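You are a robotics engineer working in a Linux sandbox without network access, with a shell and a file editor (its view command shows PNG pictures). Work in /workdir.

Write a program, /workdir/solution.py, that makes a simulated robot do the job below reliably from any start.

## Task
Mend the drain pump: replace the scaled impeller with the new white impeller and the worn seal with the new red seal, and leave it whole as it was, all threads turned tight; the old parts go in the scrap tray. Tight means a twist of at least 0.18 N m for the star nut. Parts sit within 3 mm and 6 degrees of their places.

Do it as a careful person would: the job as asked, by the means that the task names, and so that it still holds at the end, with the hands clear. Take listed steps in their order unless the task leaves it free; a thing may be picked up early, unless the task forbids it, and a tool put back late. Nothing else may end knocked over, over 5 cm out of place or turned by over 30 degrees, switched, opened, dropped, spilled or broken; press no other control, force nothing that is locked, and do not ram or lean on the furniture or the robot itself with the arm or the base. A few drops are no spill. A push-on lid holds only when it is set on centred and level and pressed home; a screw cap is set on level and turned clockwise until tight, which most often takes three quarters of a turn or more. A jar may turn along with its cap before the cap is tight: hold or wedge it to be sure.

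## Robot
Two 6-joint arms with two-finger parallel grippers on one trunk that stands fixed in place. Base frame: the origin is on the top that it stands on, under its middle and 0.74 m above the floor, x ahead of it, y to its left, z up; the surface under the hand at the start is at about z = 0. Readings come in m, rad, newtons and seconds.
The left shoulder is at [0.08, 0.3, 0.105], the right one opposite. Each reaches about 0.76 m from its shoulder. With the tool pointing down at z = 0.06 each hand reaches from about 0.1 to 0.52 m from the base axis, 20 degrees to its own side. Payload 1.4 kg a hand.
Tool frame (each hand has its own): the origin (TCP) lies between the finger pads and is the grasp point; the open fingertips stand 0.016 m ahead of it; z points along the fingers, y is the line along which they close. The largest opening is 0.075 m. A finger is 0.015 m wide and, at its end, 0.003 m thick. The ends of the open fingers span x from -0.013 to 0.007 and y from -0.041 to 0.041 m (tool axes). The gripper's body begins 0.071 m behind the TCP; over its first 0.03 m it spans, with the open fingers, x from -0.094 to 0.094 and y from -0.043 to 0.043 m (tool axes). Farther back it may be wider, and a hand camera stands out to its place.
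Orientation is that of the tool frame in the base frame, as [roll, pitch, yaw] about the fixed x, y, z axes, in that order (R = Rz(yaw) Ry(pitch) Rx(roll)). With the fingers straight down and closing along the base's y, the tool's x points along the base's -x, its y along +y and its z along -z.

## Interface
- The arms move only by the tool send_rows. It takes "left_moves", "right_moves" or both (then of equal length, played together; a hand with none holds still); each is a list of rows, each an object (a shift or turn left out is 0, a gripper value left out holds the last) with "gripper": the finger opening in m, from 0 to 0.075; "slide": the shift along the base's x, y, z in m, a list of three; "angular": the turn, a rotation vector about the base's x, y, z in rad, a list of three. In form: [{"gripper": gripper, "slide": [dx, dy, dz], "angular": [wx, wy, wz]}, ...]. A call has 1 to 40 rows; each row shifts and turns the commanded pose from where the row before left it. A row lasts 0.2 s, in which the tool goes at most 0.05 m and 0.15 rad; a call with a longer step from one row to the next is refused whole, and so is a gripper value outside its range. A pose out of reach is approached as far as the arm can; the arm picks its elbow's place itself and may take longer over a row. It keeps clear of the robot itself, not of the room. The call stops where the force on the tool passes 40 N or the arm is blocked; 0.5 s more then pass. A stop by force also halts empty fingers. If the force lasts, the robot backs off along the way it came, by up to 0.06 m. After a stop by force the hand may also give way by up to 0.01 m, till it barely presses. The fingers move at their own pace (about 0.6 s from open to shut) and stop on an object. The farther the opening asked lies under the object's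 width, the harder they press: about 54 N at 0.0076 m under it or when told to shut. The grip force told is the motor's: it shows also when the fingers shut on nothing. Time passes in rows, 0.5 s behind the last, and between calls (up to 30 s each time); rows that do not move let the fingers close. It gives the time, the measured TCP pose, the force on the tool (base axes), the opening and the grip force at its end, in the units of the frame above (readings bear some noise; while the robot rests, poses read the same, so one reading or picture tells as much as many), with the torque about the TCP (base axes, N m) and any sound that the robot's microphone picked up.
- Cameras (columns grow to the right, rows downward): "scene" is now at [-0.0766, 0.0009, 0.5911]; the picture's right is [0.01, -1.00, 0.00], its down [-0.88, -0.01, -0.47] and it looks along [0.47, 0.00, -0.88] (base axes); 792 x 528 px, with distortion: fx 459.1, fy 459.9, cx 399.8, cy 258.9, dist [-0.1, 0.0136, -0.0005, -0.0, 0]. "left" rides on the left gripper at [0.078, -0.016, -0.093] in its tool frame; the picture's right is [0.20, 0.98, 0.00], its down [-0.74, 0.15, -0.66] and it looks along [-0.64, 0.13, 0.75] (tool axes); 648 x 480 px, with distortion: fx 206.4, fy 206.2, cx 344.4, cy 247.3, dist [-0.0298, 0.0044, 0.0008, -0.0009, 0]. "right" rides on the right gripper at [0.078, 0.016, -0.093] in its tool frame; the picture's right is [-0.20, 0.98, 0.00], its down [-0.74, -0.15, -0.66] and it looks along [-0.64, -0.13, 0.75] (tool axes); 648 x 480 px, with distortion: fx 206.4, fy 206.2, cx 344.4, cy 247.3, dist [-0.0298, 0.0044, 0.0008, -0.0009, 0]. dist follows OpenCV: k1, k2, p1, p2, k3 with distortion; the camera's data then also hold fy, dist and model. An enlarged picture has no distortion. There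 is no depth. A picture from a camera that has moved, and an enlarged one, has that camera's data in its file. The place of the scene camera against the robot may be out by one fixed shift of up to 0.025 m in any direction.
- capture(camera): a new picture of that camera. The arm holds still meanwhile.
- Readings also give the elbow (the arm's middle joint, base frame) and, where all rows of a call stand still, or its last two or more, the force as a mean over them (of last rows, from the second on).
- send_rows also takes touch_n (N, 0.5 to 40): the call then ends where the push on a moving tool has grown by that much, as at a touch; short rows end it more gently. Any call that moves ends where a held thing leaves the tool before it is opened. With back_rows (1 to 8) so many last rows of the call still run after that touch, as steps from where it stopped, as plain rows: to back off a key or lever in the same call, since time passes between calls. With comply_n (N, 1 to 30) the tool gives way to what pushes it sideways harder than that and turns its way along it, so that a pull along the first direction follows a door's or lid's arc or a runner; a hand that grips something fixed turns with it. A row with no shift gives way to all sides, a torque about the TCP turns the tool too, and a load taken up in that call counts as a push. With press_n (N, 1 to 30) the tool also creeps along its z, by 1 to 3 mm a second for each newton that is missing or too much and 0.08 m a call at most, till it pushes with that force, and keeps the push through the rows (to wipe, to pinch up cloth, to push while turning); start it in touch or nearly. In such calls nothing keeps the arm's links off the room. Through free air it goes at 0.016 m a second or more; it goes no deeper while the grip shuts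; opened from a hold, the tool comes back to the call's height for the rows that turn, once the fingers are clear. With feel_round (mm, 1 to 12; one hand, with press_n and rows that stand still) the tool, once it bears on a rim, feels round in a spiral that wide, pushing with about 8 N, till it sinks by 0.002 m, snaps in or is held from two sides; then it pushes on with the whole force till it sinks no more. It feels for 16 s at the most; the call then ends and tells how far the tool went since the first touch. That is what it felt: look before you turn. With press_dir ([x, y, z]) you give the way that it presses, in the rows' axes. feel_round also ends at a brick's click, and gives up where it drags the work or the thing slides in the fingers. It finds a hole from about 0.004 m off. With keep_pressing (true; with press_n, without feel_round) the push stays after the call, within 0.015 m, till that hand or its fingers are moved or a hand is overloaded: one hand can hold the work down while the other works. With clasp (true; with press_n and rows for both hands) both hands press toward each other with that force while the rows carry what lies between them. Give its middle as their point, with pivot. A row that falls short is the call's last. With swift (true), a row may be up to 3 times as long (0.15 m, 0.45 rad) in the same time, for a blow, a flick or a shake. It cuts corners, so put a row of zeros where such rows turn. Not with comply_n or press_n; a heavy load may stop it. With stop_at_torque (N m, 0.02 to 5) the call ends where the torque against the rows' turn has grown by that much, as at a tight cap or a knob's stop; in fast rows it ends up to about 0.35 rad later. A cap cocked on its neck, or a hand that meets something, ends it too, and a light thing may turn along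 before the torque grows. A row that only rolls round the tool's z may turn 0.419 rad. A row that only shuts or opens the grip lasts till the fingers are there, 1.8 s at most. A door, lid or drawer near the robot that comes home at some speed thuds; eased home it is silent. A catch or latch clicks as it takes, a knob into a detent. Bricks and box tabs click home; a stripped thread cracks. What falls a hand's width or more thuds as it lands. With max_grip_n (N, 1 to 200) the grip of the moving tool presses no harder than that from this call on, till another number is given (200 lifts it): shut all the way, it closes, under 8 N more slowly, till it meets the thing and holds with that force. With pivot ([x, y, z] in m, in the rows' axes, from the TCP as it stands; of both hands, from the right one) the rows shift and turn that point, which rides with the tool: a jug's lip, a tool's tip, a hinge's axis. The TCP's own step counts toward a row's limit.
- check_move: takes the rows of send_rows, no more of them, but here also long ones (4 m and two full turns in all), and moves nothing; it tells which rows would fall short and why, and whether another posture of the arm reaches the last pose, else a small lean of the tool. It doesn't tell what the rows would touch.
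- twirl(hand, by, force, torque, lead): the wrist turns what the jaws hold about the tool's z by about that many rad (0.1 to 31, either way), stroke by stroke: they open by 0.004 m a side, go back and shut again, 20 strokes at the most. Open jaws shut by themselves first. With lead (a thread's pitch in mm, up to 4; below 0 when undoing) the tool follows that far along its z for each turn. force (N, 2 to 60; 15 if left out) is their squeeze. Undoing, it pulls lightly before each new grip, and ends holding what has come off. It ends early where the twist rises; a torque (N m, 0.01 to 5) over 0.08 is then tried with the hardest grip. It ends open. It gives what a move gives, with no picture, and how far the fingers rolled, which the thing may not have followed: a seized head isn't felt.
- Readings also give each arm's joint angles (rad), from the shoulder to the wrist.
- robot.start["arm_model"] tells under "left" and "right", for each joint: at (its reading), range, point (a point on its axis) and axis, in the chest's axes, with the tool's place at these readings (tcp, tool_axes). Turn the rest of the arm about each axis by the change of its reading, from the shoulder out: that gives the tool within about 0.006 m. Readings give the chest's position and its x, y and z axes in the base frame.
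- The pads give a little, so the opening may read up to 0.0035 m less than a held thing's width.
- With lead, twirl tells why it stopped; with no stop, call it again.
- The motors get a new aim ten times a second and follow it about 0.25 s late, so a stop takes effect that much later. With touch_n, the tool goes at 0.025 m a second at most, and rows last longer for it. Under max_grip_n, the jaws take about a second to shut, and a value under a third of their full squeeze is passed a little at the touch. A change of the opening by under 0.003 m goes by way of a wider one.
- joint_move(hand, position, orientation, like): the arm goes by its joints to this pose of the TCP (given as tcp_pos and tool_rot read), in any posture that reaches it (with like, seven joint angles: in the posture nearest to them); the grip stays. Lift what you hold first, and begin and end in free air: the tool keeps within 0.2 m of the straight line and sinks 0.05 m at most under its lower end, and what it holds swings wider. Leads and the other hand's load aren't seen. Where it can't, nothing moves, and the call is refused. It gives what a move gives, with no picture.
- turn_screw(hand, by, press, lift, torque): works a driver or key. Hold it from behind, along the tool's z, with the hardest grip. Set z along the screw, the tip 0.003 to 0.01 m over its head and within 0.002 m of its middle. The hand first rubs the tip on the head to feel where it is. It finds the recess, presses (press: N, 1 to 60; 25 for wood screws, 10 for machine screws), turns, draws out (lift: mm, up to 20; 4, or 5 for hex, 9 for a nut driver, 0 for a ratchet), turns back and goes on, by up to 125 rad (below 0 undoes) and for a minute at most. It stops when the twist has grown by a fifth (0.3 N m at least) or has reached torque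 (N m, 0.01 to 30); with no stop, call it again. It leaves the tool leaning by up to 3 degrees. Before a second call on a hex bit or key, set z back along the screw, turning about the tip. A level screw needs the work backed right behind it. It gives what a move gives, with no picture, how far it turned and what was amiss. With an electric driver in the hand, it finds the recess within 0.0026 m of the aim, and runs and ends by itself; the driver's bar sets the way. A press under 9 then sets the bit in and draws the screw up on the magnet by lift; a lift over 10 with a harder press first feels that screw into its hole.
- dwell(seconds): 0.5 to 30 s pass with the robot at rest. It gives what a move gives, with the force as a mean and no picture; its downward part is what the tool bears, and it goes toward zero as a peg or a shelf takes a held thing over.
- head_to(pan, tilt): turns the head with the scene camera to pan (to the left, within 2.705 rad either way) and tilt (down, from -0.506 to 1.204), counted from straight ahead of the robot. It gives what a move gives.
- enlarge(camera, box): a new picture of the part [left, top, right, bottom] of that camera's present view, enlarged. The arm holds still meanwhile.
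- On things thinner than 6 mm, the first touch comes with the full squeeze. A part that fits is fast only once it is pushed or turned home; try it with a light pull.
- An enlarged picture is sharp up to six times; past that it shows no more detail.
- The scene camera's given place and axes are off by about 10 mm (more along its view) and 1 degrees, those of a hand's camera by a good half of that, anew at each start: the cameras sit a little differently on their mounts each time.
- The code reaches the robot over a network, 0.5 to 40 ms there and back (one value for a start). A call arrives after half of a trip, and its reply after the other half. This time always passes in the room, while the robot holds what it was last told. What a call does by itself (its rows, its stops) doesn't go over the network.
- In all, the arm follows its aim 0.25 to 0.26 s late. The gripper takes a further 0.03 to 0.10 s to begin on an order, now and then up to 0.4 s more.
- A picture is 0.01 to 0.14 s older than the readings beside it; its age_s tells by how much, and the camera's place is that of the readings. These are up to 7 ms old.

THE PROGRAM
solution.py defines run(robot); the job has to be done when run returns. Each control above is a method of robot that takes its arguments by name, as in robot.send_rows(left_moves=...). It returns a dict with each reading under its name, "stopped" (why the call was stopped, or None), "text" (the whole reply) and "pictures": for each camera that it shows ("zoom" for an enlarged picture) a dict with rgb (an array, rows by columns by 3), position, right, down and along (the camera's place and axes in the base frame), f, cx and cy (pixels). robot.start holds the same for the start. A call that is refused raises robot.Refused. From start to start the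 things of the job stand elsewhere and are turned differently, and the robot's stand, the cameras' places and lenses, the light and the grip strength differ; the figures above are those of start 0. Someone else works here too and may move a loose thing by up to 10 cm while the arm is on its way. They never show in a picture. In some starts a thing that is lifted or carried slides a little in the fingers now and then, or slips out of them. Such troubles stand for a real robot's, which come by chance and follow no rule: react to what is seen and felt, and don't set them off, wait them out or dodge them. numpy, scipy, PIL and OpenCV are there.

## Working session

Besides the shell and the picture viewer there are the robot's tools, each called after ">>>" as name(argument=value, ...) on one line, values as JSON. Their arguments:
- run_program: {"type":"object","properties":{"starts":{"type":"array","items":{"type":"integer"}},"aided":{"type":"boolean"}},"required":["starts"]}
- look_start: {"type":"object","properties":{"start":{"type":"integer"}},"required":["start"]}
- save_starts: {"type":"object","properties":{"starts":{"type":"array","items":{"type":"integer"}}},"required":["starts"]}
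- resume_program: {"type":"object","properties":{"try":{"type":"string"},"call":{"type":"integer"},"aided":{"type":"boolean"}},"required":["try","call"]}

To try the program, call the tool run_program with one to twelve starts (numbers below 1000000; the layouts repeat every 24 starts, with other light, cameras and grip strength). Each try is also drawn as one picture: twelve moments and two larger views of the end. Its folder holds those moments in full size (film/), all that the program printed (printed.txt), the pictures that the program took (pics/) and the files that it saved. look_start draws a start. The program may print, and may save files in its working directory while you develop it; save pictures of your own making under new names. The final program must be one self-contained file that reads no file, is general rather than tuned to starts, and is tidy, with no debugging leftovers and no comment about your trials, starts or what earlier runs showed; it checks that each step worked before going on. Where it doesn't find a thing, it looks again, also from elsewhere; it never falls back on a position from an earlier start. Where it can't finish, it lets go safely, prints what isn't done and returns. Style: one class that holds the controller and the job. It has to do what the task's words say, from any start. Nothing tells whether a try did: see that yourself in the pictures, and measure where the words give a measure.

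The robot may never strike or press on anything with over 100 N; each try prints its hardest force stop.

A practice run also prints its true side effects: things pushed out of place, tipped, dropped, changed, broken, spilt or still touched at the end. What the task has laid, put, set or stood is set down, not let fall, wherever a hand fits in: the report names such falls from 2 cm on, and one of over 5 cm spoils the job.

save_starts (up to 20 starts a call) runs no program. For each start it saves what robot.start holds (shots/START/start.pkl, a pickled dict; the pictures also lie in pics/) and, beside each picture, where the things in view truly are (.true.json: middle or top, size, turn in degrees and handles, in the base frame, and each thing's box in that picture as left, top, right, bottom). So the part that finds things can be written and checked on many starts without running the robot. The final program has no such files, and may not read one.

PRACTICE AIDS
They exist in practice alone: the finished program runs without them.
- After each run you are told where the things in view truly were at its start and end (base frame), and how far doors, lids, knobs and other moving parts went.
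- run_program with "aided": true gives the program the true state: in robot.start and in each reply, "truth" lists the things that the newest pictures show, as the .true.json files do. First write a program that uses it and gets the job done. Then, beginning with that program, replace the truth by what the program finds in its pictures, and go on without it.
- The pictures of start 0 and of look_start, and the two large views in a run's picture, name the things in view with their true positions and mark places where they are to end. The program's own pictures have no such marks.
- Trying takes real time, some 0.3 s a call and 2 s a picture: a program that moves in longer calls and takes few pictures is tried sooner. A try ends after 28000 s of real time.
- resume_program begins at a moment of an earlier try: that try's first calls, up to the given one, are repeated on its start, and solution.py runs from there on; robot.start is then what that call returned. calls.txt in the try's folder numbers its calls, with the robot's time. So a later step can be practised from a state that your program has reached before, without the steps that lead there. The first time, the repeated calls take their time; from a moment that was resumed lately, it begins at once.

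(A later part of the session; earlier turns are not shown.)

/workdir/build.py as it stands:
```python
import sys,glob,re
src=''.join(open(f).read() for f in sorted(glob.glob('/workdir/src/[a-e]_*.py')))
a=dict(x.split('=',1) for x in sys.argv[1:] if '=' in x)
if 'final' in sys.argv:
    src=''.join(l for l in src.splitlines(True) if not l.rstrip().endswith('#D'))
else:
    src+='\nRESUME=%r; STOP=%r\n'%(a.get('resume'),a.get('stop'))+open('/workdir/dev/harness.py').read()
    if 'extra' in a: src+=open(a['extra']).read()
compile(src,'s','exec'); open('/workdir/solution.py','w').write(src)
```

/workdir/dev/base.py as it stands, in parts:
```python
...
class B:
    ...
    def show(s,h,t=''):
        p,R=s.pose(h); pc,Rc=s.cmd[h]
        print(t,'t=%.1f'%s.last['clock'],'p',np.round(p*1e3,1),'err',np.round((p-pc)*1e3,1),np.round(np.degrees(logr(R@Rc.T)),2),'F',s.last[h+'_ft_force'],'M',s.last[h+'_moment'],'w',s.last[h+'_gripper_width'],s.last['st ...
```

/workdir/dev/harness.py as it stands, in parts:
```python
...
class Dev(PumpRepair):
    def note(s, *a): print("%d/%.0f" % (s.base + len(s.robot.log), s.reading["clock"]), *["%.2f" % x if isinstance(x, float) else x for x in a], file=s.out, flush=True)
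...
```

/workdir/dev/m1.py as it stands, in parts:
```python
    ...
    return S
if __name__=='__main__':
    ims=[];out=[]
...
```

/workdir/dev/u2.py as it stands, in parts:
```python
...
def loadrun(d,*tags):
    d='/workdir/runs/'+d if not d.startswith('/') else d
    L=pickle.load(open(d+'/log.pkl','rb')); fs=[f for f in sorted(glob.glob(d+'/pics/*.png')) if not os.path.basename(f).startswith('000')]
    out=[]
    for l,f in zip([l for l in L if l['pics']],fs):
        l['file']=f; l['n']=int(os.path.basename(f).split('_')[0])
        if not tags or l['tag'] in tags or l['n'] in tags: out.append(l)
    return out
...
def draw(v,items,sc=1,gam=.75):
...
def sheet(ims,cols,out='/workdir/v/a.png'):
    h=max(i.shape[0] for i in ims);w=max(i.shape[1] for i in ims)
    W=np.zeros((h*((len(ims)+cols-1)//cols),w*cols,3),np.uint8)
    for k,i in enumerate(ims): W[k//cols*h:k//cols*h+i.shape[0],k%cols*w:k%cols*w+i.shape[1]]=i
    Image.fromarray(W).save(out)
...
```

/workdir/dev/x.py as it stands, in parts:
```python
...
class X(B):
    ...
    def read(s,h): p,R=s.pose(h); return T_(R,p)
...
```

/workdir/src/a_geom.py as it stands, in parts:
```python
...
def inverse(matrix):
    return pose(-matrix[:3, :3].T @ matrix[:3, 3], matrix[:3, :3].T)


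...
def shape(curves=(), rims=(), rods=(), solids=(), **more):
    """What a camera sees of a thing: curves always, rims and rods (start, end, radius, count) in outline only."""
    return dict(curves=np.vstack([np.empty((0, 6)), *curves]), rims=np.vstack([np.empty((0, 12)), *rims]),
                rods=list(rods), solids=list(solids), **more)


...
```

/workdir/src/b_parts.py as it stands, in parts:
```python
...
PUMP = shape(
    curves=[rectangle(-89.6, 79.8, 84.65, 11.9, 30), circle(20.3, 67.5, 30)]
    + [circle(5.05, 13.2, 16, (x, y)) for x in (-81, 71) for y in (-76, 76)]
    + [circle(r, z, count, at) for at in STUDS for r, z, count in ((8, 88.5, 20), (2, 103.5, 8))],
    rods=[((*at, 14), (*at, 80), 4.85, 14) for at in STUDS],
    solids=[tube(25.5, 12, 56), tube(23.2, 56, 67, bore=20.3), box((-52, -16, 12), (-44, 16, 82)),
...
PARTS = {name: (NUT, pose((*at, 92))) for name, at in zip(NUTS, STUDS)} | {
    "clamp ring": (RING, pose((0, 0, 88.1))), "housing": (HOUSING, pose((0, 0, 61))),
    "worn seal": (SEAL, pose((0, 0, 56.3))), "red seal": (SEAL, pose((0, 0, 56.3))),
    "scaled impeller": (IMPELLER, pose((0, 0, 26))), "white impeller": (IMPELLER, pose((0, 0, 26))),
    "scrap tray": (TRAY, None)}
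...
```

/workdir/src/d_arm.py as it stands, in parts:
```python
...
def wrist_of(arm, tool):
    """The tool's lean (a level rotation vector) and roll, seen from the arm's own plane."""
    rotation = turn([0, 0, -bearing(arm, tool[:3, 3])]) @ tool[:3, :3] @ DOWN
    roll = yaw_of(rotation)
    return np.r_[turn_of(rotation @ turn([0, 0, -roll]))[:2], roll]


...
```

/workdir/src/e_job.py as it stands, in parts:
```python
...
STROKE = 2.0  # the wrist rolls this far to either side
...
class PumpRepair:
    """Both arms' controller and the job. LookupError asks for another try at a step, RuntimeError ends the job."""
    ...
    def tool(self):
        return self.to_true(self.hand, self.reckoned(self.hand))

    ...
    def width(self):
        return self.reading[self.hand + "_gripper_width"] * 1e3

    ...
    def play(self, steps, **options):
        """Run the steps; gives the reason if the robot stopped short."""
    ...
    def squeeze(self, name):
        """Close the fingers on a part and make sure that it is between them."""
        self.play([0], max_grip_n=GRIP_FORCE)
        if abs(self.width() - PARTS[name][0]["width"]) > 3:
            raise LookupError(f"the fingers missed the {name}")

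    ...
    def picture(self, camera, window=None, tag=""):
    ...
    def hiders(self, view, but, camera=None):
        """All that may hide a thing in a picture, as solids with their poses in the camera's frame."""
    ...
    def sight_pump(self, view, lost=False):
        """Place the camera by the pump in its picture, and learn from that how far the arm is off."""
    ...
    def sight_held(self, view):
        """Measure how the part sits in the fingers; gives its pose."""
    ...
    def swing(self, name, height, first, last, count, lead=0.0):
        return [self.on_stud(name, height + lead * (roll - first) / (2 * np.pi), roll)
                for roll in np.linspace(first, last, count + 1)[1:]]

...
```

View /workdir/runs/012_start1/film.png

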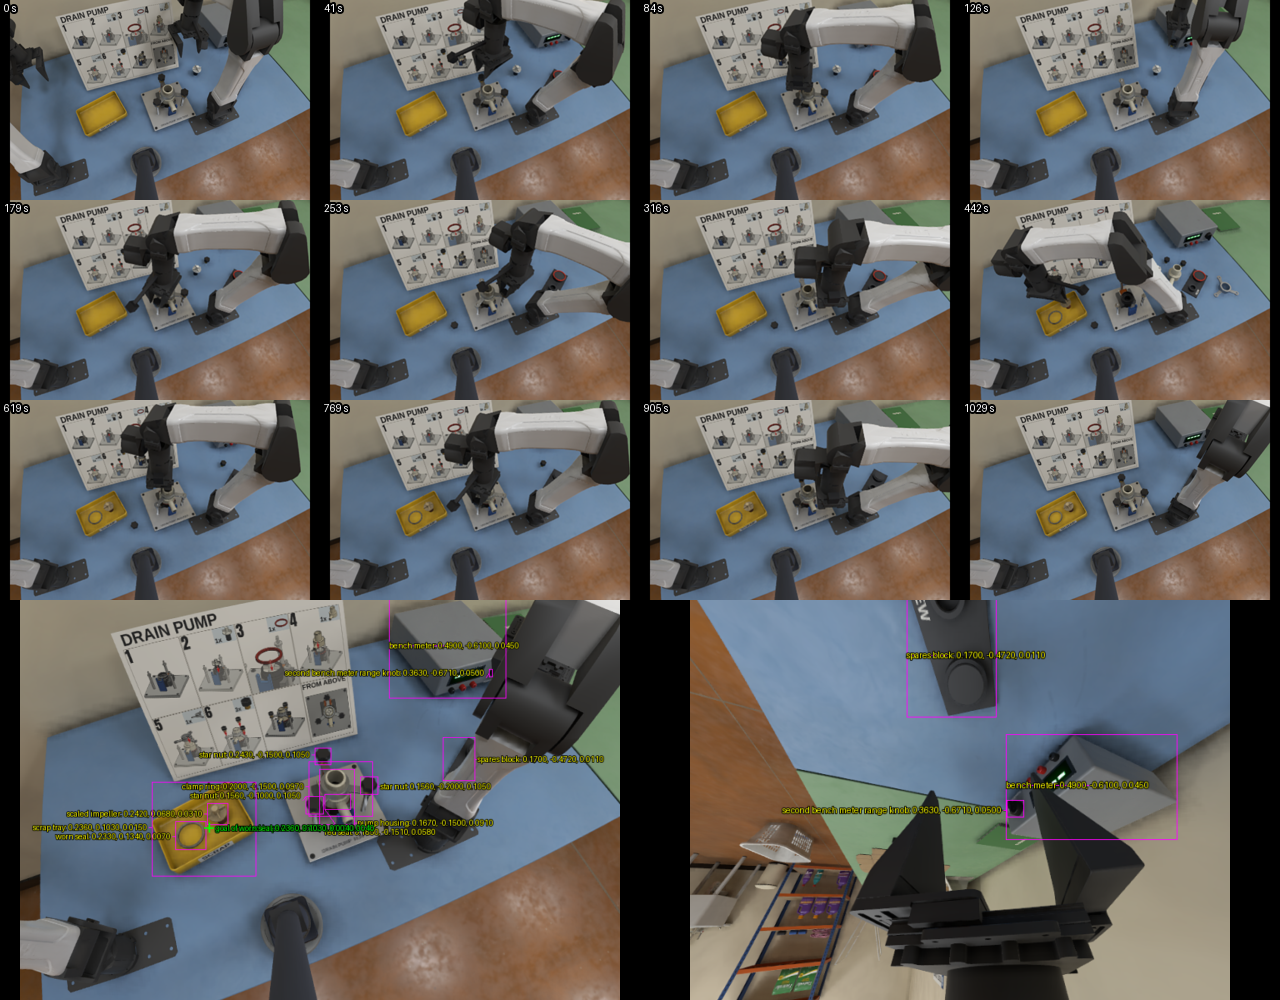

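```bash
cd /workdir; cat > dev/o.sh <<'E'
#!/bin/bash
# usage: o.sh rundir [from-pattern]
f=/workdir/runs/$1/out.txt
if [ -n "$2" ]; then sed -n "/$2/,\$p" $f; else cat $f; fi | grep -v "${3:-pump q0.[789]}" | sed -e 's/np.float64(\([-0-9]*\.[0-9][0-9]\)[0-9e-]*)/\1/g' -e 's/array(//g' -e 's/head pan.*//' -e 's/  */ /g' | cut -c1-170
E
chmod +x dev/o.sh; dev/o.sh 012_start0 "take off the first"; echo; dev/o.sh 012_start20 "take off the first"
```

```text
16/37 ===== take off the first nut
48/110 pull 0.0 [-0.6, -2.3, -7.8]
53/119 pull 5.6 [0.5, 0.5, -1.4]
55/120 held q0.88 moved [ 1. 0.2 1.8 0.3 -0.3 10.7]
56/120 park first nut [ 200. -148. 0.] [-0. 0. -0.3]
58/129 held q0.93 moved [ 0. -0. -0.1 -0.1 -0.1 0.6]
60/133 set down first nut 6 lag 6.1 [-1.0, 0.4, 6.3]
64/136 parked q0.74 [ 199.7 -147.7 0.6]
64/136 ===== take off the second nut
96/208 pull 0.4 [0.4, -2.5, -5.9]
101/218 pull 6.6 [0.1, -0.1, -0.4]
103/219 held q0.75 moved [ 0.4 0.1 1.7 0.2 -0.4 -2.9]
104/219 park second nut [ 320. -100. 0.] [ 0. 0. -1.4]
107/231 held q0.85 moved [ 0.2 -0.1 -0.3 0.2 -0.3 -1. ]
109/234 set down second nut 6 lag 4.2 [-1.1, -0.4, 3.3]
113/238 parked q0.74 [321.3 -98.8 -0.7]
113/238 ===== take off the third nut
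145/307 pull 0.2 [0.0, -0.9, -6.3]
150/317 pull 6.2 [0.7, 0.3, -0.2]
152/318 held q0.89 moved [-0.2 0.1 0.6 -0.2 -0.3 62.1]
153/318 park third nut [ 380. -184. 0.] [ 0. 0. -0.4]
156/329 held q0.91 moved [ 0.1 -0.2 -0.4 0. -0.1 0.1]
158/332 set down third nut 6 lag 4.3 [-0.7, 0.3, 2.0]
162/336 parked q0.72 [ 381.9 -183.4 -1.7]
162/336 ===== take off the clamp ring
163/336 plan clamp ring right -16.5 [[-0. , -0.1, -0. ])]
171/350 held q0.94 moved [ 0. -0.8 0.6 -0.2 0. -0.3]
172/350 park clamp ring [ 248. -484. 0.] [ 0. -0.1 0.2]
174/358 held q0.93 moved [-0. 0. -0. 0.1 0.1 0. ]
176/361 set down clamp ring 6 lag 5.9 [-0.3, 0.9, 4.4]
180/365 parked q0.96 [ 249.4 -484.4 -0.3]
180/365 ===== take off the housing
181/365 plan housing right -6.2 [[ 0. , 0. , -1.2])]
189/380 held q0.93 moved [ 0. -0.4 0.8 -0. 0.2 -0.3]
190/380 park housing [ 440. -244. 0.] [ 0. -0. 1.4]
192/386 held q0.96 moved [-0.1 0. 0.1 0. -0.1 0.1]
194/389 set down housing 6 lag 4.7 [-0.2, 0.3, 1.1]
198/393 parked q0.93 [ 442. -242.6 -1.4]
198/393 ===== scrap the worn seal
199/393 plan worn seal left -43.1 [[ 0. , 0. , 1.2]), [ 0., 0., -0.])]
202/407 eye 0.96 [-0.7 5.9 -0.7 -0. 0. 0. ]
216/429 held q0.93 moved [-0.3 -0.1 1. 0.2 -0.1 -0. ]
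219/435 relocate scrap tray 0.72130376 [ 2.3 3.3 -6.2]
222/440 set down worn seal 6 lag 17.5 [-0.1, -0.4, 14.4]
225/444 ===== scrap the scaled impeller
226/444 plan scaled impeller left -16.1 [[ 0., 0., 0.]), [ 0. , 0. , 0.1])]
234/461 held q0.87 moved [ 0.3 -0.2 -0.4 -0.5 0.3 0. ]
237/466 relocate scrap tray 0.79010266 [-2.1 7.1 -0.2]
240/470 set down scaled impeller 6 lag 10.0 [1.3, 0.0, 9.1]
243/474 ===== fit the white impeller
244/474 plan white impeller right -17.9 [[ 0., 0., 0.]), [ 0., 0., -0.])]
247/486 relocate white impeller 0.86047417 [-2. -3.2 0. ]
249/488 pick q0.83 [ 0.2 0.3 0.3 -0.6 0.4 0. ]
251/489 pick q0.80 [ 0.5 1.5 -0.1 -0.8 0.5 0. ]
255/494 held q0.83 moved [-1.2 -1.2 0.3 -0.1 0.1 0. ]
257/501 held q0.79 moved [-0.2 0. -0.1 -0.1 -0.1 -0. ]
257/501 line up 34.0 [ 0.3 -3. 43.4 -0.1 -0.2 0. ]
259/502 held q0.69 moved [ 0. -0.1 0.1 -0.1 -0.1 -0. ]
259/502 line up 34.0 [-1.5 -0.3 30.4 0. 0.3 0. ]
261/503 held q0.77 moved [-0. -0. -0.1 0.1 0. 0. ]
261/503 line up 34.0 [ 0.6 -0.3 32.4 -0. -0. -0. ]
263/508 held q0.00 moved [-0. 0. -0. -0. -0. -0.]
263/508 inserted white impeller aside 0.8 above -0.6 askew 0.1 [0.0, -0.3, 2.5]
267/511 fitted white impeller q0.96 aside 0.9 above -0.8 askew 1.0
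267/511 ===== fit the red seal
268/511 plan red seal right -18.3 [[ 0., 0., 0.]), [ 0. , 0. , -1.1])]
270/518 relocate red seal 0.80568177 [ 2.4 -3.7 -2.5]
272/520 pick q0.91 [-0.4 0.4 1. -0.5 0.4 -0. ]
274/521 pick q0.84 [-0.5 0.3 0. -0.6 0.4 0. ]
278/526 held q1.00 moved [ 0.1 0.2 0.1 -0.7 0.2 -0. ]
280/532 held q0.90 moved [-1.1 0.3 -3.7 0.4 0.5 10.7]
280/532 line up 14.5 [ 1.1 -0.1 18.5 0.9 0.4 -0. ]
282/533 held q0.87 moved [ 0.5 -0.2 -0.8 0.2 0. 4.7]
282/533 line up 14.5 [ 1.8 -1.6 13.3 0.3 0.3 -0. ]
284/534 held q0.86 moved [ 0.6 -0.2 -0.9 0. 0.1 3.4]
284/534 line up 14.5 [ 0.2 -0.2 12.3 0.1 0.1 -0. ]
286/537 held q0.80 moved [-0. -0.4 -0.4 0.2 -0. 0. ]
286/537 inserted red seal aside 1.3 above 1.2 askew 0.3 [0.7, 0.6, 3.6]
288/542 held q0.94 moved [ 0.7 0.2 -0.9 -0. -0.2 -0.1]
288/542 inserted red seal aside 0.8 above 0.3 askew 0.4 [0.7, -0.2, 2.6]
292/546 fitted red seal q0.94 aside 0.9 above -0.1 askew 2.8
292/546 ===== fit the housing
293/546 plan housing right -8.2 [[ 0. , 0. , 1.3]), [ 0. , 0. , -1.2])]
295/553 relocate housing 0.841108 [ 2.7 -1.6 -2.2]
297/556 pick q0.94 [-0.4 0.8 1.6 -0.1 0.5 0. ]
299/557 pick q0.95 [ 0.6 0.6 0.1 -0.2 0.4 0.1]
303/562 held q0.95 moved [ 1. -0.3 0.7 -0. 0.4 -0.3]
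305/568 held q0.94 moved [-0.1 -0. -0.2 0. 0.1 -0. ]
305/568 line up 22.0 [ 1.5 0.4 26.3 -0.1 0.2 0.2]
307/569 held q0.91 moved [-0. -0. -0. -0. 0. -0.]
307/569 line up 22.0 [ 1.9 -1.1 21.2 -0.5 0. 0. ]
309/570 held q0.91 moved [ 0. 0. 0.1 -0. -0. 0. ]
309/570 line up 22.0 [ 0.7 -0.4 21.6 -0. -0.2 0.1]
311/574 held q0.90 moved [ 0.1 -0. -0.1 0. -0.1 0. ]
311/574 inserted housing aside 0.8 above 0.7 askew 0.7 [0.7, 1.0, 3.0]
315/577 fitted housing q0.89 aside 0.7 above 0.3 askew 0.2
315/577 ===== fit the clamp ring
316/577 plan clamp ring right -17.1 [[ 0. , -0.1, 0.2]), [ 0. , -0.1, 0. ])]
318/585 relocate clamp ring 0.7793847 [-0.4 -1.3 -0.5]
320/587 pick q0.07 [ 3.6 -6.7 4.6 -0. 0. 0. ]
320/587 Traceback (most recent call last):
 File "solution.py", line 1362, in run
 try: j.work()
 ~~~~~~^^
 File "solution.py", line 1324, in work
 step()
 ~~~~^^
 File "solution.py", line 1315, in <lambda>
 yield f"fit the {name}", lambda: (self.take_from_table(name), self.fit())
 ~~~~~~~~~~~~~~~~~~~~^^^^^^
 File "solution.py", line 1118, in take_from_table
 raise LookupError(f"the {name} is not where it was")
LookupError: the clamp ring is not where it was

320/587 END real 584

21/46 ===== take off the first nut
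53/118 pull -0.0 [-1.3, -1.0, -11.2]
58/127 pull 6.2 [0.4, -0.4, -1.2]
60/128 held q0.90 moved [-0. 0.1 3. 0. 0. 47.4]
61/128 park first nut [ 320. 272. 0.] [-0. -0. -0.]
63/137 held q0.94 moved [-0. 0. 0. 0. -0. -0.2]
65/141 set down first nut 6 lag 6.0 [-0.5, 0.0, 5.6]
69/144 parked q0.68 [ 318.7 271.6 0.3]
69/144 ===== take off the second nut
101/217 pull 0.2 [-1.2, -1.2, -11.1]
106/227 pull 7.3 [-0.3, 0.1, -0.8]
108/228 held q0.74 moved [ 1.4 0.1 3.7 -0.1 -0.4 -3. ]
109/228 park second nut [200. 8. -0.] [ 0. 0. -1.]
112/239 held q0.88 moved [ 0.2 0. -0.3 -0.2 -0.4 1. ]
114/243 set down second nut 6 lag 7.0 [0.1, -0.5, 5.8]
118/246 parked q0.69 [ 199. 7.8 1.3]
118/246 ===== take off the third nut
150/317 pull 0.0 [-0.8, -1.5, -7.9]
155/327 pull 8.0 [-1.3, -0.2, -0.8]
157/328 held q0.75 moved [-0.4 0.1 1.2 -0.4 0. 11.8]
158/328 park third nut [ 332. 356. 0.] [ 0. -0. -0.1]
160/334 held q0.83 moved [ 0.3 0. -0.5 0.2 -0.2 -0.1]
162/338 set down third nut 6 lag 6.2 [-1.3, 0.5, 2.5]
166/341 parked q0.65 [327.9 354.3 -1.7]
166/341 ===== take off the clamp ring
167/341 plan clamp ring left -15.4 [[ 0., 0., 0.])]
175/355 held q0.95 moved [-0.1 -0.1 0.6 0. 0.4 -0.3]
176/355 park clamp ring [ 308. 440. 0.] [ 0. -0. 0.4]
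178/362 held q0.92 moved [-0. 0. -0. -0. 0.1 -0. ]
180/366 set down clamp ring 6 lag 5.7 [0.5, 2.2, 3.4]
184/369 parked q0.90 [306.6 438.5 -0.6]
184/369 ===== take off the housing
185/369 plan housing left -5.3 [[ 0. , 0. , 0.2])]
192/383 held q0.89 moved [-0.3 -0.1 0.4 0.2 0.1 -0.1]
193/383 park housing [ 236. 308. 0.] [-0. -0. -0.8]
195/387 held q0.80 moved [-0.5 0.2 -0. -0.4 -0.3 -1.3]
197/390 set down housing 6 lag 6.2 [-0.5, -1.1, 5.4]
201/394 parked q0.95 [ 235. 306.3 0.3]
201/394 ===== scrap the worn seal
202/394 plan worn seal left -40.5 [[ 0. , 0. , 0.8]), [ 0., 0., -0.])]
210/406 held q0.88 moved [-1.2 0.6 0.6 0.5 0. 0. ]
213/414 relocate scrap tray 0.8960465 [-4.3 2.7 2. ]
216/419 set down worn seal 6 lag 16.3 [1.3, 0.8, 14.7]
219/423 ===== scrap the scaled impeller
220/423 plan scaled impeller left -15.6 [[ 0., 0., 0.]), [ 0., 0., 0.])]
228/442 held q0.85 moved [ 0.7 -0.5 -0.6 -0.4 0.2 -0. ]
231/448 relocate scrap tray 0.8340411 [-4.3 1.5 0.3]
234/453 set down scaled impeller 6 lag 7.9 [0.2, -0.2, 7.6]
237/456 ===== fit the white impeller
238/456 plan white impeller left -19.2 [[ 0. , 0. , 0.7]), [ 0., 0., -0.])]
240/463 relocate white impeller 0.60949785 [-2.4 -0.5 0.5]
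242/465 pick q0.78 [ 0.4 0.3 -0.7 -0. 0.1 -0. ]
244/466 pick q0.63 [-0.3 -0.1 0. 0.2 -0.1 0. ]
248/471 held q0.76 moved [ 1. 0.3 0. 0.4 -0.1 0. ]
250/476 held q0.76 moved [-0.3 -0.2 0.1 0.1 -0.2 0. ]
250/476 line up 34.0 [-0.3 -2.8 40.6 -0. -0.3 -0. ]
252/477 held q0.74 moved [-0. -0.1 0.3 0. -0.2 0. ]
252/477 line up 34.0 [ 1.5 0.1 33.9 -0. -0.5 0. ]
254/478 held q0.75 moved [ 0. 0. 0.1 -0. -0.1 0. ]
254/478 line up 34.0 [ 1.2 0.3 33. -0.1 -0.2 -0. ]
256/479 held q0.79 moved [-0. 0. 0.3 0.1 -0.1 -0. ]
256/479 line up 34.0 [ 0.7 0.3 33.2 -0. -0.2 0. ]
258/484 held q0.00 moved [ 0.8 1.3 -1.2 1.4 1.9 0.2]
258/484 inserted white impeller aside 0.7 above 0.3 askew 0.1 [-1.1, 0.2, 3.9]
262/487 fitted white impeller q0.82 aside 0.4 above -0.3 askew 1.4
262/487 ===== fit the red seal
263/487 plan red seal left -25.2 [[ 0.1, -0.2, 0.3]), [ 0.1, -0.2, 0.4])]
265/494 relocate red seal 0.7377068 [-3.5 -4.2 2.6]
267/496 pick q0.57 [-1. 2.1 -2.3 0.5 0.6 -0. ]
269/498 pick q0.78 [-0.5 -1.4 2. -1. 0.1 0. ]
273/503 held q0.83 moved [ 0.6 -0.1 0.1 -0.9 0.2 -0. ]
275/509 held q0.90 moved [-0.3 0.1 0.2 -0.3 -0.3 0. ]
275/509 line up 14.5 [-1.1 1.8 19.5 0.1 -0.1 0. ]
277/510 held q0.86 moved [ 0.1 -0.1 -0.1 -0.2 -0.1 -0. ]
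277/510 line up 14.5 [-0.4 -1.2 14.9 -0.3 -0.2 0. ]
279/511 held q0.86 moved [-0. -0. 0. -0.1 -0.1 0. ]
279/511 line up 14.5 [ 0.4 0.4 13.3 -0.1 -0.2 0. ]
281/514 held q0.84 moved [-0.3 1.4 1.1 1.7 -0.5 -0. ]
281/514 inserted red seal aside 2.0 above 1.7 askew 1.5 [-0.8, -0.1, 5.3]
283/519 held q0.81 moved [ 0. 0.2 0.3 0. -0. 0. ]
283/519 inserted red seal aside 1.5 above 1.9 askew 1.3 [-0.9, -0.4, 3.6]
285/525 held q0.78 moved [-0.1 0.2 0.3 0.1 -0.1 0. ]
285/525 inserted red seal aside 1.9 above 2.3 askew 1.2 [-1.4, 1.7, 4.9]
287/527 held q0.83 moved [-0. -1.3 -1.2 -0.9 0.5 -1.6]
287/527 line up 14.5 [-0.7 0.4 13.2 0.6 0.2 0. ]
289/528 held q0.83 moved [ 0.3 -0.4 -0.5 -0.4 0.1 0. ]
289/528 line up 14.5 [-0.1 -0.3 13.8 -0.2 0.1 0. ]
291/531 held q0.90 moved [ 0.7 -0.4 -0.6 -0.4 -1. -0. ]
291/531 inserted red seal aside 0.9 above -0.0 askew 1.2 [-0.3, -1.2, 5.7]
295/534 fitted red seal q0.95 aside 0.7 above -0.5 askew 0.3
295/534 ===== fit the housing
296/534 plan housing left -6.6 [[ 0. , 0. , -0.7]), [ 0. , 0. , 0.3])]
298/540 relocate housing 0.74730897 [ 1.5 1.3 -2. ]
300/542 pick q0.82 [ 0.1 -0.5 1.4 0.4 0.4 -0.5]
302/544 pick q0.82 [-0.9 -0.1 0.2 0.3 0.5 -1.2]
305/548 held q0.76 moved [-0.2 -1. -0.1 0.4 0.4 -1.7]
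307/552 held q0.75 moved [-0.1 0.1 -0.2 0.1 0.2 -1.5]
307/552 line up 22.0 [-0.4 -0.5 28.6 -0.3 -0.2 -1.5]
309/554 held q0.75 moved [ 0. -0.1 -0.1 -0. 0.1 0.4]
309/554 line up 22.0 [-0.9 -1.2 21.8 0.1 0.3 0. ]
311/554 held q0.75 moved [-0. 0. 0. -0. 0. -1.7]
311/554 line up 22.0 [-0.5 -0.7 20.5 0.1 0.2 -1.5]
313/556 held q0.74 moved [ 0. -0.1 -0.1 -0.1 0.1 -0.4]
313/556 line up 22.0 [ 0.6 -0.1 20.4 0.1 0.1 -0.8]
315/559 held q0.43 moved [-0.9 0.4 -2.6 1.4 4.2 -3.1]
315/559 inserted housing aside 4.4 above 6.5 askew 3.6 [1.7, -0.4, 13.3]
317/565 held q0.55 moved [-3.3 1.7 0.7 1.9 4. 0.1]
317/565 inserted housing aside 1.6 above 7.1 askew 6.6 [0.5, 0.2, 11.4]
319/570 held q0.67 moved [-6.2 2.1 3.4 1.1 2.8 -0.8]
319/570 inserted housing aside 4.3 above 10.5 askew 9.3 [0.3, 0.1, 10.9]
321/572 held q0.67 moved [ 0. 0.1 0.1 0.1 -0.1 1.2]
321/572 line up 22.0 [-6.5 3.8 20.5 4.6 10. -3.2]
323/574 held q0.70 moved [ 0.1 0. 0. 0. -0.1 0.8]
323/574 line up 22.0 [-3.1 1.2 23. 0.2 1.1 0.9]
325/574 held q0.71 moved [-0. -0. -0.2 0. 0.2 0.7]
325/574 line up 22.0 [-1.1 0.7 21.9 0.2 0.2 1. ]
327/576 held q0.65 moved [-0. -0. 0. -0. 0. -0.]
327/576 line up 22.0 [-0.5 0.7 21.6 0.2 0. 0.3]
329/579 held q0.62 moved [-9.6 5. 1.8 5.7 10.9 -0.4]
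329/579 inserted housing aside 2.5 above 10.8 askew 9.5 [0.0, -0.1, 11.5]
331/585 held q0.64 moved [-3.4 1.7 0.2 2. 4.2 0. ]
331/585 inserted housing aside 3.9 above 5.7 askew 12.4 [2.1, -1.2, 4.5]
333/590 held q0.64 moved [-0.4 0.3 0.1 0.3 0.3 0.2]
333/590 inserted housing aside 5.1 above 3.9 askew 12.5 [1.3, -0.5, 3.8]
335/593 held q0.61 moved [ 0.2 -0. 0.1 -0.1 -0.2 0. ]
335/593 line up 22.0 [-9.3 8.7 21. 8.2 14. 0. ]
337/594 held q0.65 moved [-0.2 -0.1 -0.2 0.1 0.4 -0.1]
337/594 line up 22.0 [-4. -0.5 21.9 0.1 1.5 -1. ]
339/595 held q0.61 moved [-0.1 0.1 0. -0. 0. -0. ]
339/595 line up 22.0 [-0.8 0.8 21.2 0.2 -0. -0.1]
341/596 held q0.67 moved [-0. 0. 0. -0. 0. -0.8]
341/596 line up 22.0 [-0.7 0.8 21.2 0.2 0. -0.8]
343/597 held q0.63 moved [ 0.1 0. -0. 0. -0.2 -0.3]
343/597 line up 22.0 [-0.6 0. 21.1 0. -0.1 -0.5]
345/601 held q0.62 moved [-3.5 1.9 0.1 2.3 4.2 -0.9]
345/601 inserted housing aside 6.1 above 8.4 askew 2.4 [1.4, 1.0, 6.3]
347/606 pump q0.69 miss [ 0.1 -0.2 0.2 -0. -0. -0.2]
347/606 held q0.65 moved [-1.4 0.8 0.3 0.6 1.4 -0.9]
347/606 inserted housing aside 6.7 above 7.8 askew 2.9 [0.2, -0.1, 7.0]
349/612 pump q0.69 miss [ 0.4 -0.3 -0.1 -0.1 -0.1 0. ]
349/612 held q0.62 moved [-1.5 0.8 0.4 0.8 1.2 0.2]
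349/612 inserted housing aside 6.0 above 7.3 askew 4.4 [1.1, -0.5, 3.7]
351/614 held q0.61 moved [-0.2 0. -0.3 0.3 0.7 -0.7]
351/614 line up 22.0 [-3.7 3.8 18.9 3.7 6.7 -2.1]
353/615 pump q0.69 miss [ 0.1 1.2 -0.4 0.2 0.1 0. ]
353/615 held q0.54 moved [-0.4 -0.2 -0.1 -0.1 0.6 0.4]
353/615 line up 22.0 [-1.8 0.2 22.2 0.3 1.2 -0.2]
355/616 pump q0.69 miss [ 0. 0.1 -0.1 0. 0.1 -0.2]
355/616 held q0.60 moved [ 0.1 -0.1 -0.1 -0.2 0.2 1.1]
355/616 line up 22.0 [-1. 0.8 21.9 -0.1 0.4 1.3]
357/618 held q0.56 moved [-0. 0.1 0.1 0.2 -0.2 0.2]
357/618 line up 22.0 [-0.4 0.4 22.1 0.3 -0.3 0.5]
359/621 pump q0.67 miss [-0.6 -0.9 0.4 -0.2 -0. -0.3]
359/621 held q0.60 moved [-0.8 0.7 0.2 0.7 1.1 -0. ]
359/621 inserted housing aside 6.8 above 6.8 askew 1.1 [-1.0, 0.6, 7.3]
361/627 pump q0.68 miss [ 0.7 -1.2 1.5 -0.6 -0.3 -0.2]
361/627 held q0.56 moved [-1.9 0.7 -0.2 1. 2.1 -1.2]
361/627 inserted housing aside 6.9 above 6.5 askew 1.1 [-1.5, 1.4, 1.6]
363/633 pump q0.67 miss [ 0.1 0.7 -1.1 0.2 0. -0. ]
363/633 held q0.61 moved [-2. 1. 0.1 0.9 2. 0. ]
363/633 inserted housing aside 6.2 above 6.3 askew 2.3 [-0.3, -0.3, 3.8]
364/635 Traceback (most recent call last):
 File "solution.py", line 1362, in run
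 try: j.work()
 ~~~~~~^^
 File "solution.py", line 1324, in work
 step()
 ~~~~^^
 File "solution.py", line 1315, in <lambda>
 yield f"fit the {name}", lambda: (self.take_from_table(name), self.fit())
 ~~~~~~~~^^
 File "solution.py", line 1233, in fit
 self.insert(0)
 ~~~~~~~~~~~^^^
 File "solution.py", line 1219, in insert
 raise LookupError(f"the {name} does not go home")
LookupError: the housing does not go home

364/635 END real 655
```

```bash
cd /workdir; cat > dev/show.py <<'E'
# usage: show.py run n1 n2 ... [cols=3] [w=520] [raw=1] ; n = call numbers (log length incl. base); overlays believed state
import sys
exec(open('/workdir/dev/u2.py').read())
exec(compile(open('/workdir/src/e_job.py').read(),'e_job','exec'))
opt=dict(a.split('=') for a in sys.argv[2:] if '=' in a); d='/workdir/runs/'+sys.argv[1]
def run_pics(d):
    L=pickle.load(open(d+'/log.pkl','rb')); fs=[f for f in sorted(glob.glob(d+'/pics/*.png'),key=lambda f:int(os.path.basename(f).split('_')[0])) if not os.path.basename(f).startswith('000')]
    base=pickle.load(open(d+'/end.pkl','rb'))['base']; P=[(i+1+base,l) for i,l in enumerate(L) if l['pics']]
    fs=fs[len(fs)-len(P):]
    for (n,l),f in zip(P,fs): l['file']=f
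    return dict(P)
def job_of(l):
    j=PumpRepair.__new__(PumpRepair); j.__dict__.update(pickle.loads(l['job'])); j.note=lambda *a: print(*a); return j
def view_at(l):
    j=job_of(l); p=dict(l['pics']['zoom']); p['rgb']=np.array(Image.open(l['file']).convert('RGB'))
    class R:
        def enlarge(s,**k): return dict(pictures=dict(zoom=p))
    j.robot=R(); return j,j.picture(l['k']['camera'],l['k']['box'])
if __name__=='__main__':
    P=run_pics(d); ims=[]; w=int(opt.get('w',520))
    for n in [int(a) for a in sys.argv[2:] if '=' not in a]:
        n=max(k for k in P if k<=n); l=P[n]; j,v=view_at(l); items=[]
        if 'raw' not in opt and j.pump is not None:
            if l['tag'] in('pump','align','seated','fitted','nut','calib'): j.sight_pump(v)
            into=inverse(v['camera'])
            items=[(PUMP,into@j.pump,j.hiders(v,'pump'))]+[(PARTS[k][0],into@T,j.hiders(v,k)) for k,T in j.where.items() if k!=j.held and 'inner' not in opt and (k not in j.fitted or k==j.fitted[-1])]
            if j.held: j.sight_held(v); items.append((PARTS[j.held][0],j.eye[j.hand]@j.grasp,j.hiders(v,j.held)))
        im=draw(v,items,w/v['rgb'].shape[1]); cv2.putText(im,'%d %s'%(n,l['tag']),(4,16),0,.55,(255,255,0),2); ims.append(im)
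    sheet(ims,int(opt.get('cols',3)))
E
python3 dev/show.py 012_start20 305 313 315 319 327 363 w=600
```

```text
held q0.76 moved [-0.24 -1.02 -0.12  0.36  0.39 -1.74]
pump q0.93 miss [ 0.42 -0.69  0.05 -0.1  -0.17 -0.14]
held q0.74 moved [ 0.02 -0.05 -0.08 -0.06  0.06 -0.43]
pump q0.92 miss [ 0.72  0.85  0.56 -0.03 -0.03  0.19]
held q0.43 moved [-0.92  0.38 -2.64  1.42  4.2  -3.1 ]
pump q0.93 miss [-0.05 -0.09 -0.4  -0.   -0.09 -0.24]
held q0.67 moved [-6.19  2.07  3.43  1.08  2.77 -0.84]
pump q0.86 miss [-0.07  0.24  0.04  0.    0.07  0.04]
held q0.65 moved [-0.04 -0.04  0.   -0.02  0.02 -0.02]
pump q0.67 miss [ 0.11  0.71 -1.09  0.21  0.03 -0.02]
held q0.61 moved [-2.02  0.96  0.11  0.87  2.04  0.03]
```

View /workdir/v/a.png

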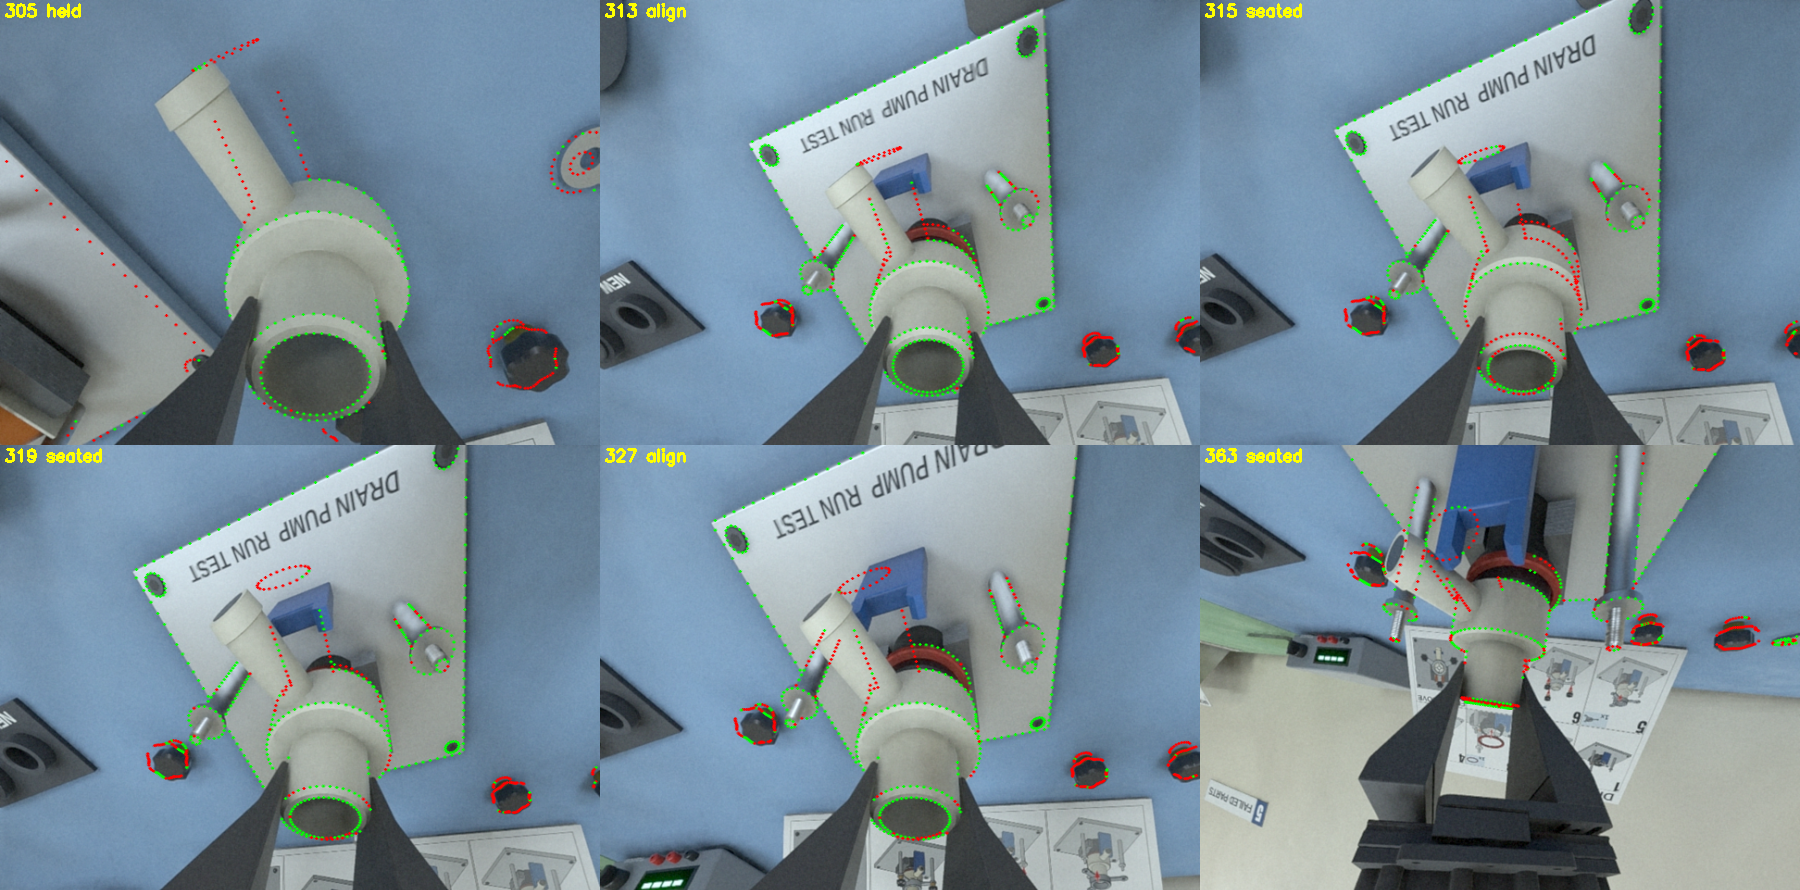

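```bash
cd /workdir; python3 dev/show.py 012_start20 192 195 201 298 300 302 w=500; cp v/a.png v/b.png;  python3 dev/show.py 012_start0 180 318 320 w=500
```

```text
held q0.89 moved [-0.27 -0.1   0.42  0.17  0.06 -0.09]
held q0.80 moved [-0.49  0.24 -0.04 -0.41 -0.32 -1.33]
```

View /workdir/v/b.png

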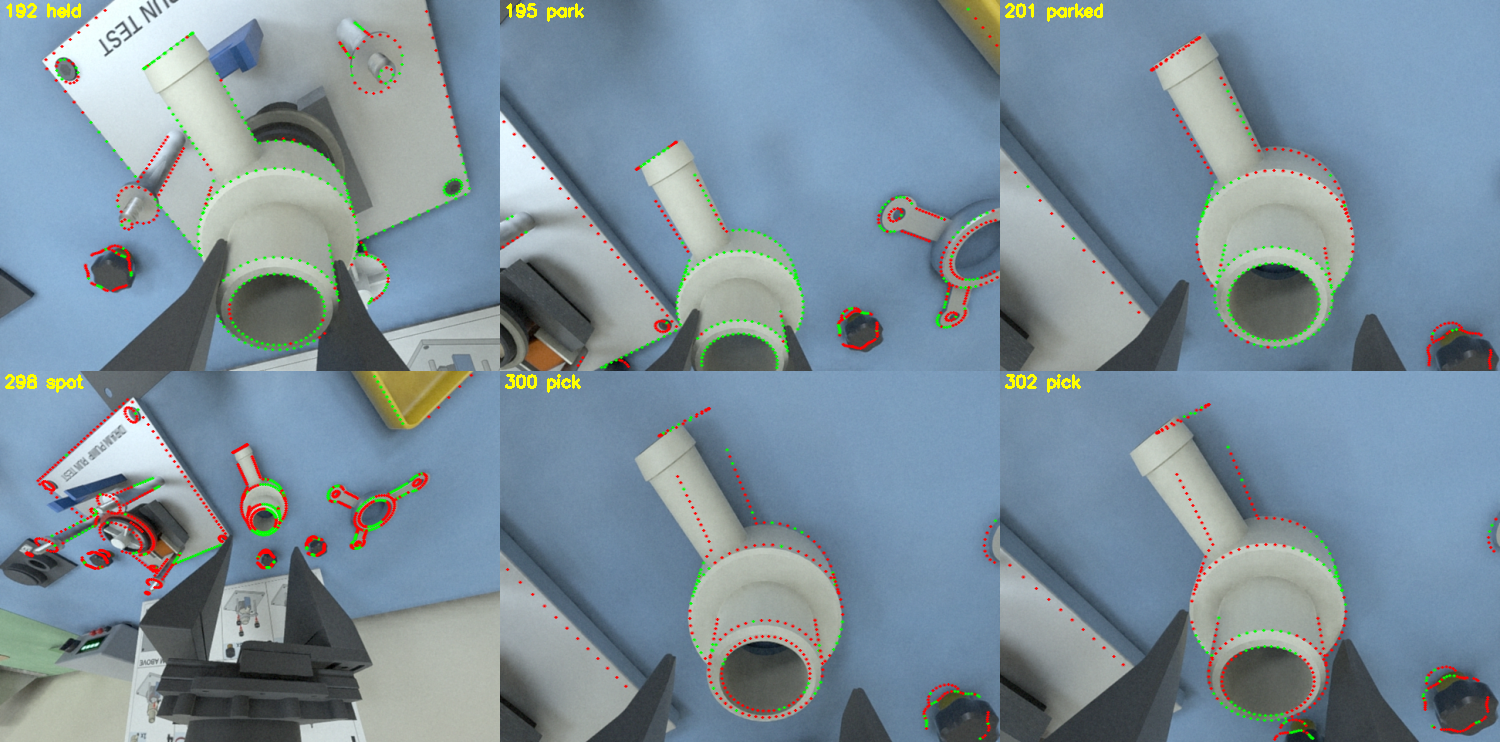

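View /workdir/v/a.png

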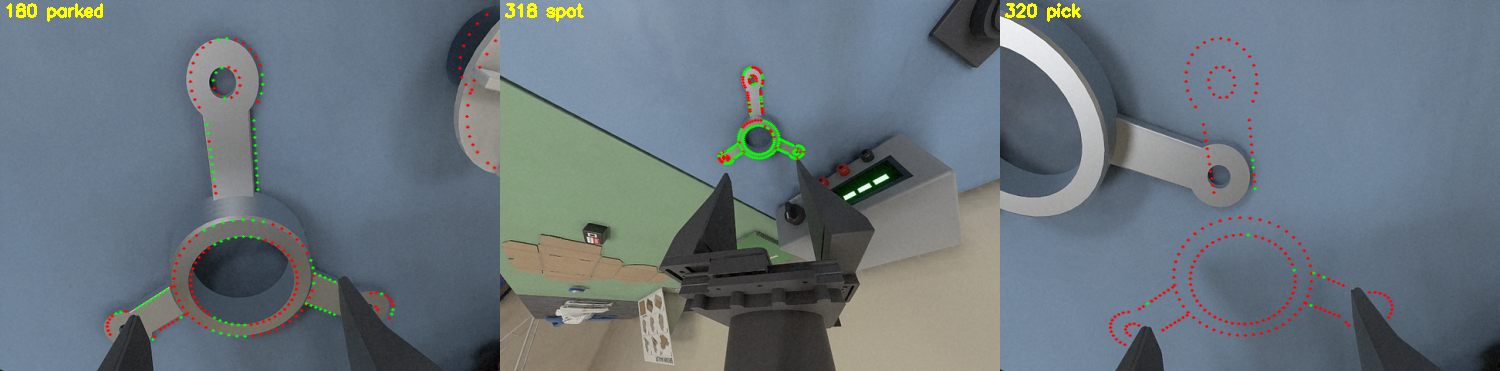

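```bash
cd /workdir; nproc; free -g | head -2; mkdir -p cps; cat > dev/mkcp.py <<'E'
# usage: mkcp.py run call  -> cps/cp.pkl (call must be a picture call)
import sys,pickle,glob,re
d='/workdir/runs/'+sys.argv[1]; n=int(sys.argv[2]); L=pickle.load(open(d+'/log.pkl','rb')); e=pickle.load(open(d+'/end.pkl','rb'))
s=pickle.loads(L[n-1-e['base']]['job']); s['free'],s['tall']=e['free'],e['tall']; s['calls']=n; s['past']=s['past'][:-1]
pickle.dump(s,open('/workdir/cps/cp.pkl','wb')); print(s['past'][-1:],s['held'],s['hand'])
E
python3 dev/mkcp.py 012_start1 382
python3 - <<'E'
import pickle
L=pickle.load(open('/workdir/runs/012_start1/log.pkl','rb'))
print(L[383]['r']['text']); print(L[383]['r'].keys())
import collections
for s in (0,1,20):
  L=pickle.load(open(f'/workdir/runs/012_start{s}/log.pkl','rb'))
  for i,l in enumerate(L):
    t=l['r'].get('text','')
    if any(w in t for w in('sound','click','thud','crack','heard')): print(s,i+1,[x for x in t.split('\n') if any(w in x for w in('sound','click','thud','crack','heard'))])
E
cat > dev/x_torque.py <<'E'

def work(s):
    name="first nut"
    def seen():
        r=s.robot.capture(camera=s.hand)
        s.note([ (t['name'],t.get('middle'),t.get('turn_deg',t.get('turned'))) if 0 else t for t in r.get('truth',[]) if t['name']=='star nut' and abs(t.get('middle',[0])[0]-0.243)<.01])
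    s.squeeze(name)
    s.play(s.swing(name,-1.3,STROKE,0.4,14))
    roll=0.4
    for rnd,limit in enumerate((0.3,0.3,0.5,0.8,1.5)):
        for k in range(40):
            if roll<-1.9: break
            s.play(s.swing(name,-1.8,roll,roll-0.05,1)); roll-=0.05
            m=s.reading[s.hand+"_moment"]
            s.note("cmd %.2f read %.3f"%(roll,wrist_of(s.arms[s.hand],s.tool())[2]),m,s.reading[s.hand+"_ft_force"],"w %.1f"%s.width(),s.reading["text"].split("\n")[-1][:60])
            if m[2]>limit+0.05: break
        seen()
        s.play([36]+s.swing(name,-1,roll,roll+np.pi/3,10)); roll+=np.pi/3
        seen()
        s.play([0],max_grip_n=25 if rnd<1 else 50)
Dev.work=work
E
python3 build.py resume=/workdir/cps/cp.pkl extra=dev/x_torque.py; python3 dev/show.py 012_start0 274 278 280 282 284 288 w=500
```

```text
2
               total        used        free      shared  buff/cache   available
Mem:               3           0           3           0           0           3
['fit the clamp ring'] None right
clock: 727.9
left_tcp_pos: [0.1952, 0.5097, 0.1849]
left_tool_rot: [3.14, 0.251, -2.146]
left_ft_force: [0.3, 0.3, 0.0]
left_moment: [-0.02, 0.03, 0.03]
left_gripper_width: 0.0749
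left_gripper_force: 0.1
left_joint angles: [-0.998, -0.124, 0.0, 1.689, 1.325, 1.571, -0.002]
left_elbow: [0.0529, 0.289, 0.3671]
right_tcp_pos: [0.2486, -0.1493, 0.1101]
right_tool_rot: [-3.093, 0.026, -2.763]
right_ft_force: [-0.8, -0.3, 0.7]
right_moment: [-0.08, -0.05, -0.08]
right_gripper_width: 0.0247
right_gripper_force: 20.5
right_joint angles: [0.66, 0.035, 0.0, 1.847, 1.25, 1.625, 0.283]
right_elbow: [0.0829, -0.2821, 0.3689]
right joints allow a turn about the tool's z of: [1.745, -2.443]
chest position: [0.0001, -0.0002, 0.1051]
chest axes: [[1.0, 0.0, 0.0], [0.0, 1.0, 0.0], [0.0, 0.0, 1.0]]
head pan, tilt: [-0.379, 1.075]
stopped in row 19 (right hand): the torque grew by the amount asked; the commanded pose is now the measured one
dict_keys(['stopped', 'text', 'clock', 'left_tcp_pos', 'left_tool_rot', 'left_ft_force', 'left_moment', 'left_gripper_width', 'left_gripper_force', 'left_joint angles', 'left_elbow', 'right_tcp_pos', 'right_tool_rot', 'right_ft_force', 'right_moment', 'right_gripper_width', 'right_gripper_force', 'right_joint angles', 'right_elbow', "right joints allow a turn about the tool's z of", 'chest position', 'chest axes', 'head pan, tilt', 'stopped in row 19 (right hand)'])
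held q1.00 moved [ 0.13  0.2   0.07 -0.66  0.19 -0.  ]
pump q0.87 miss [ 0.91 -1.83  0.67 -0.02 -0.04 -0.11]
held q0.90 moved [-1.14  0.31 -3.73  0.4   0.49 10.72]
pump q0.86 miss [ 0.7  -0.45  0.03  0.08  0.01 -0.1 ]
held q0.87 moved [ 0.53 -0.22 -0.84  0.19  0.02  4.74]
pump q0.85 miss [ 0.33 -0.05  0.14  0.08  0.01 -0.02]
held q0.86 moved [ 0.57 -0.21 -0.89  0.05  0.12  3.45]
pump q0.82 miss [-0.18  0.16 -0.04  0.03  0.02 -0.08]
held q0.94 moved [ 0.71  0.18 -0.87 -0.03 -0.22 -0.13]
```

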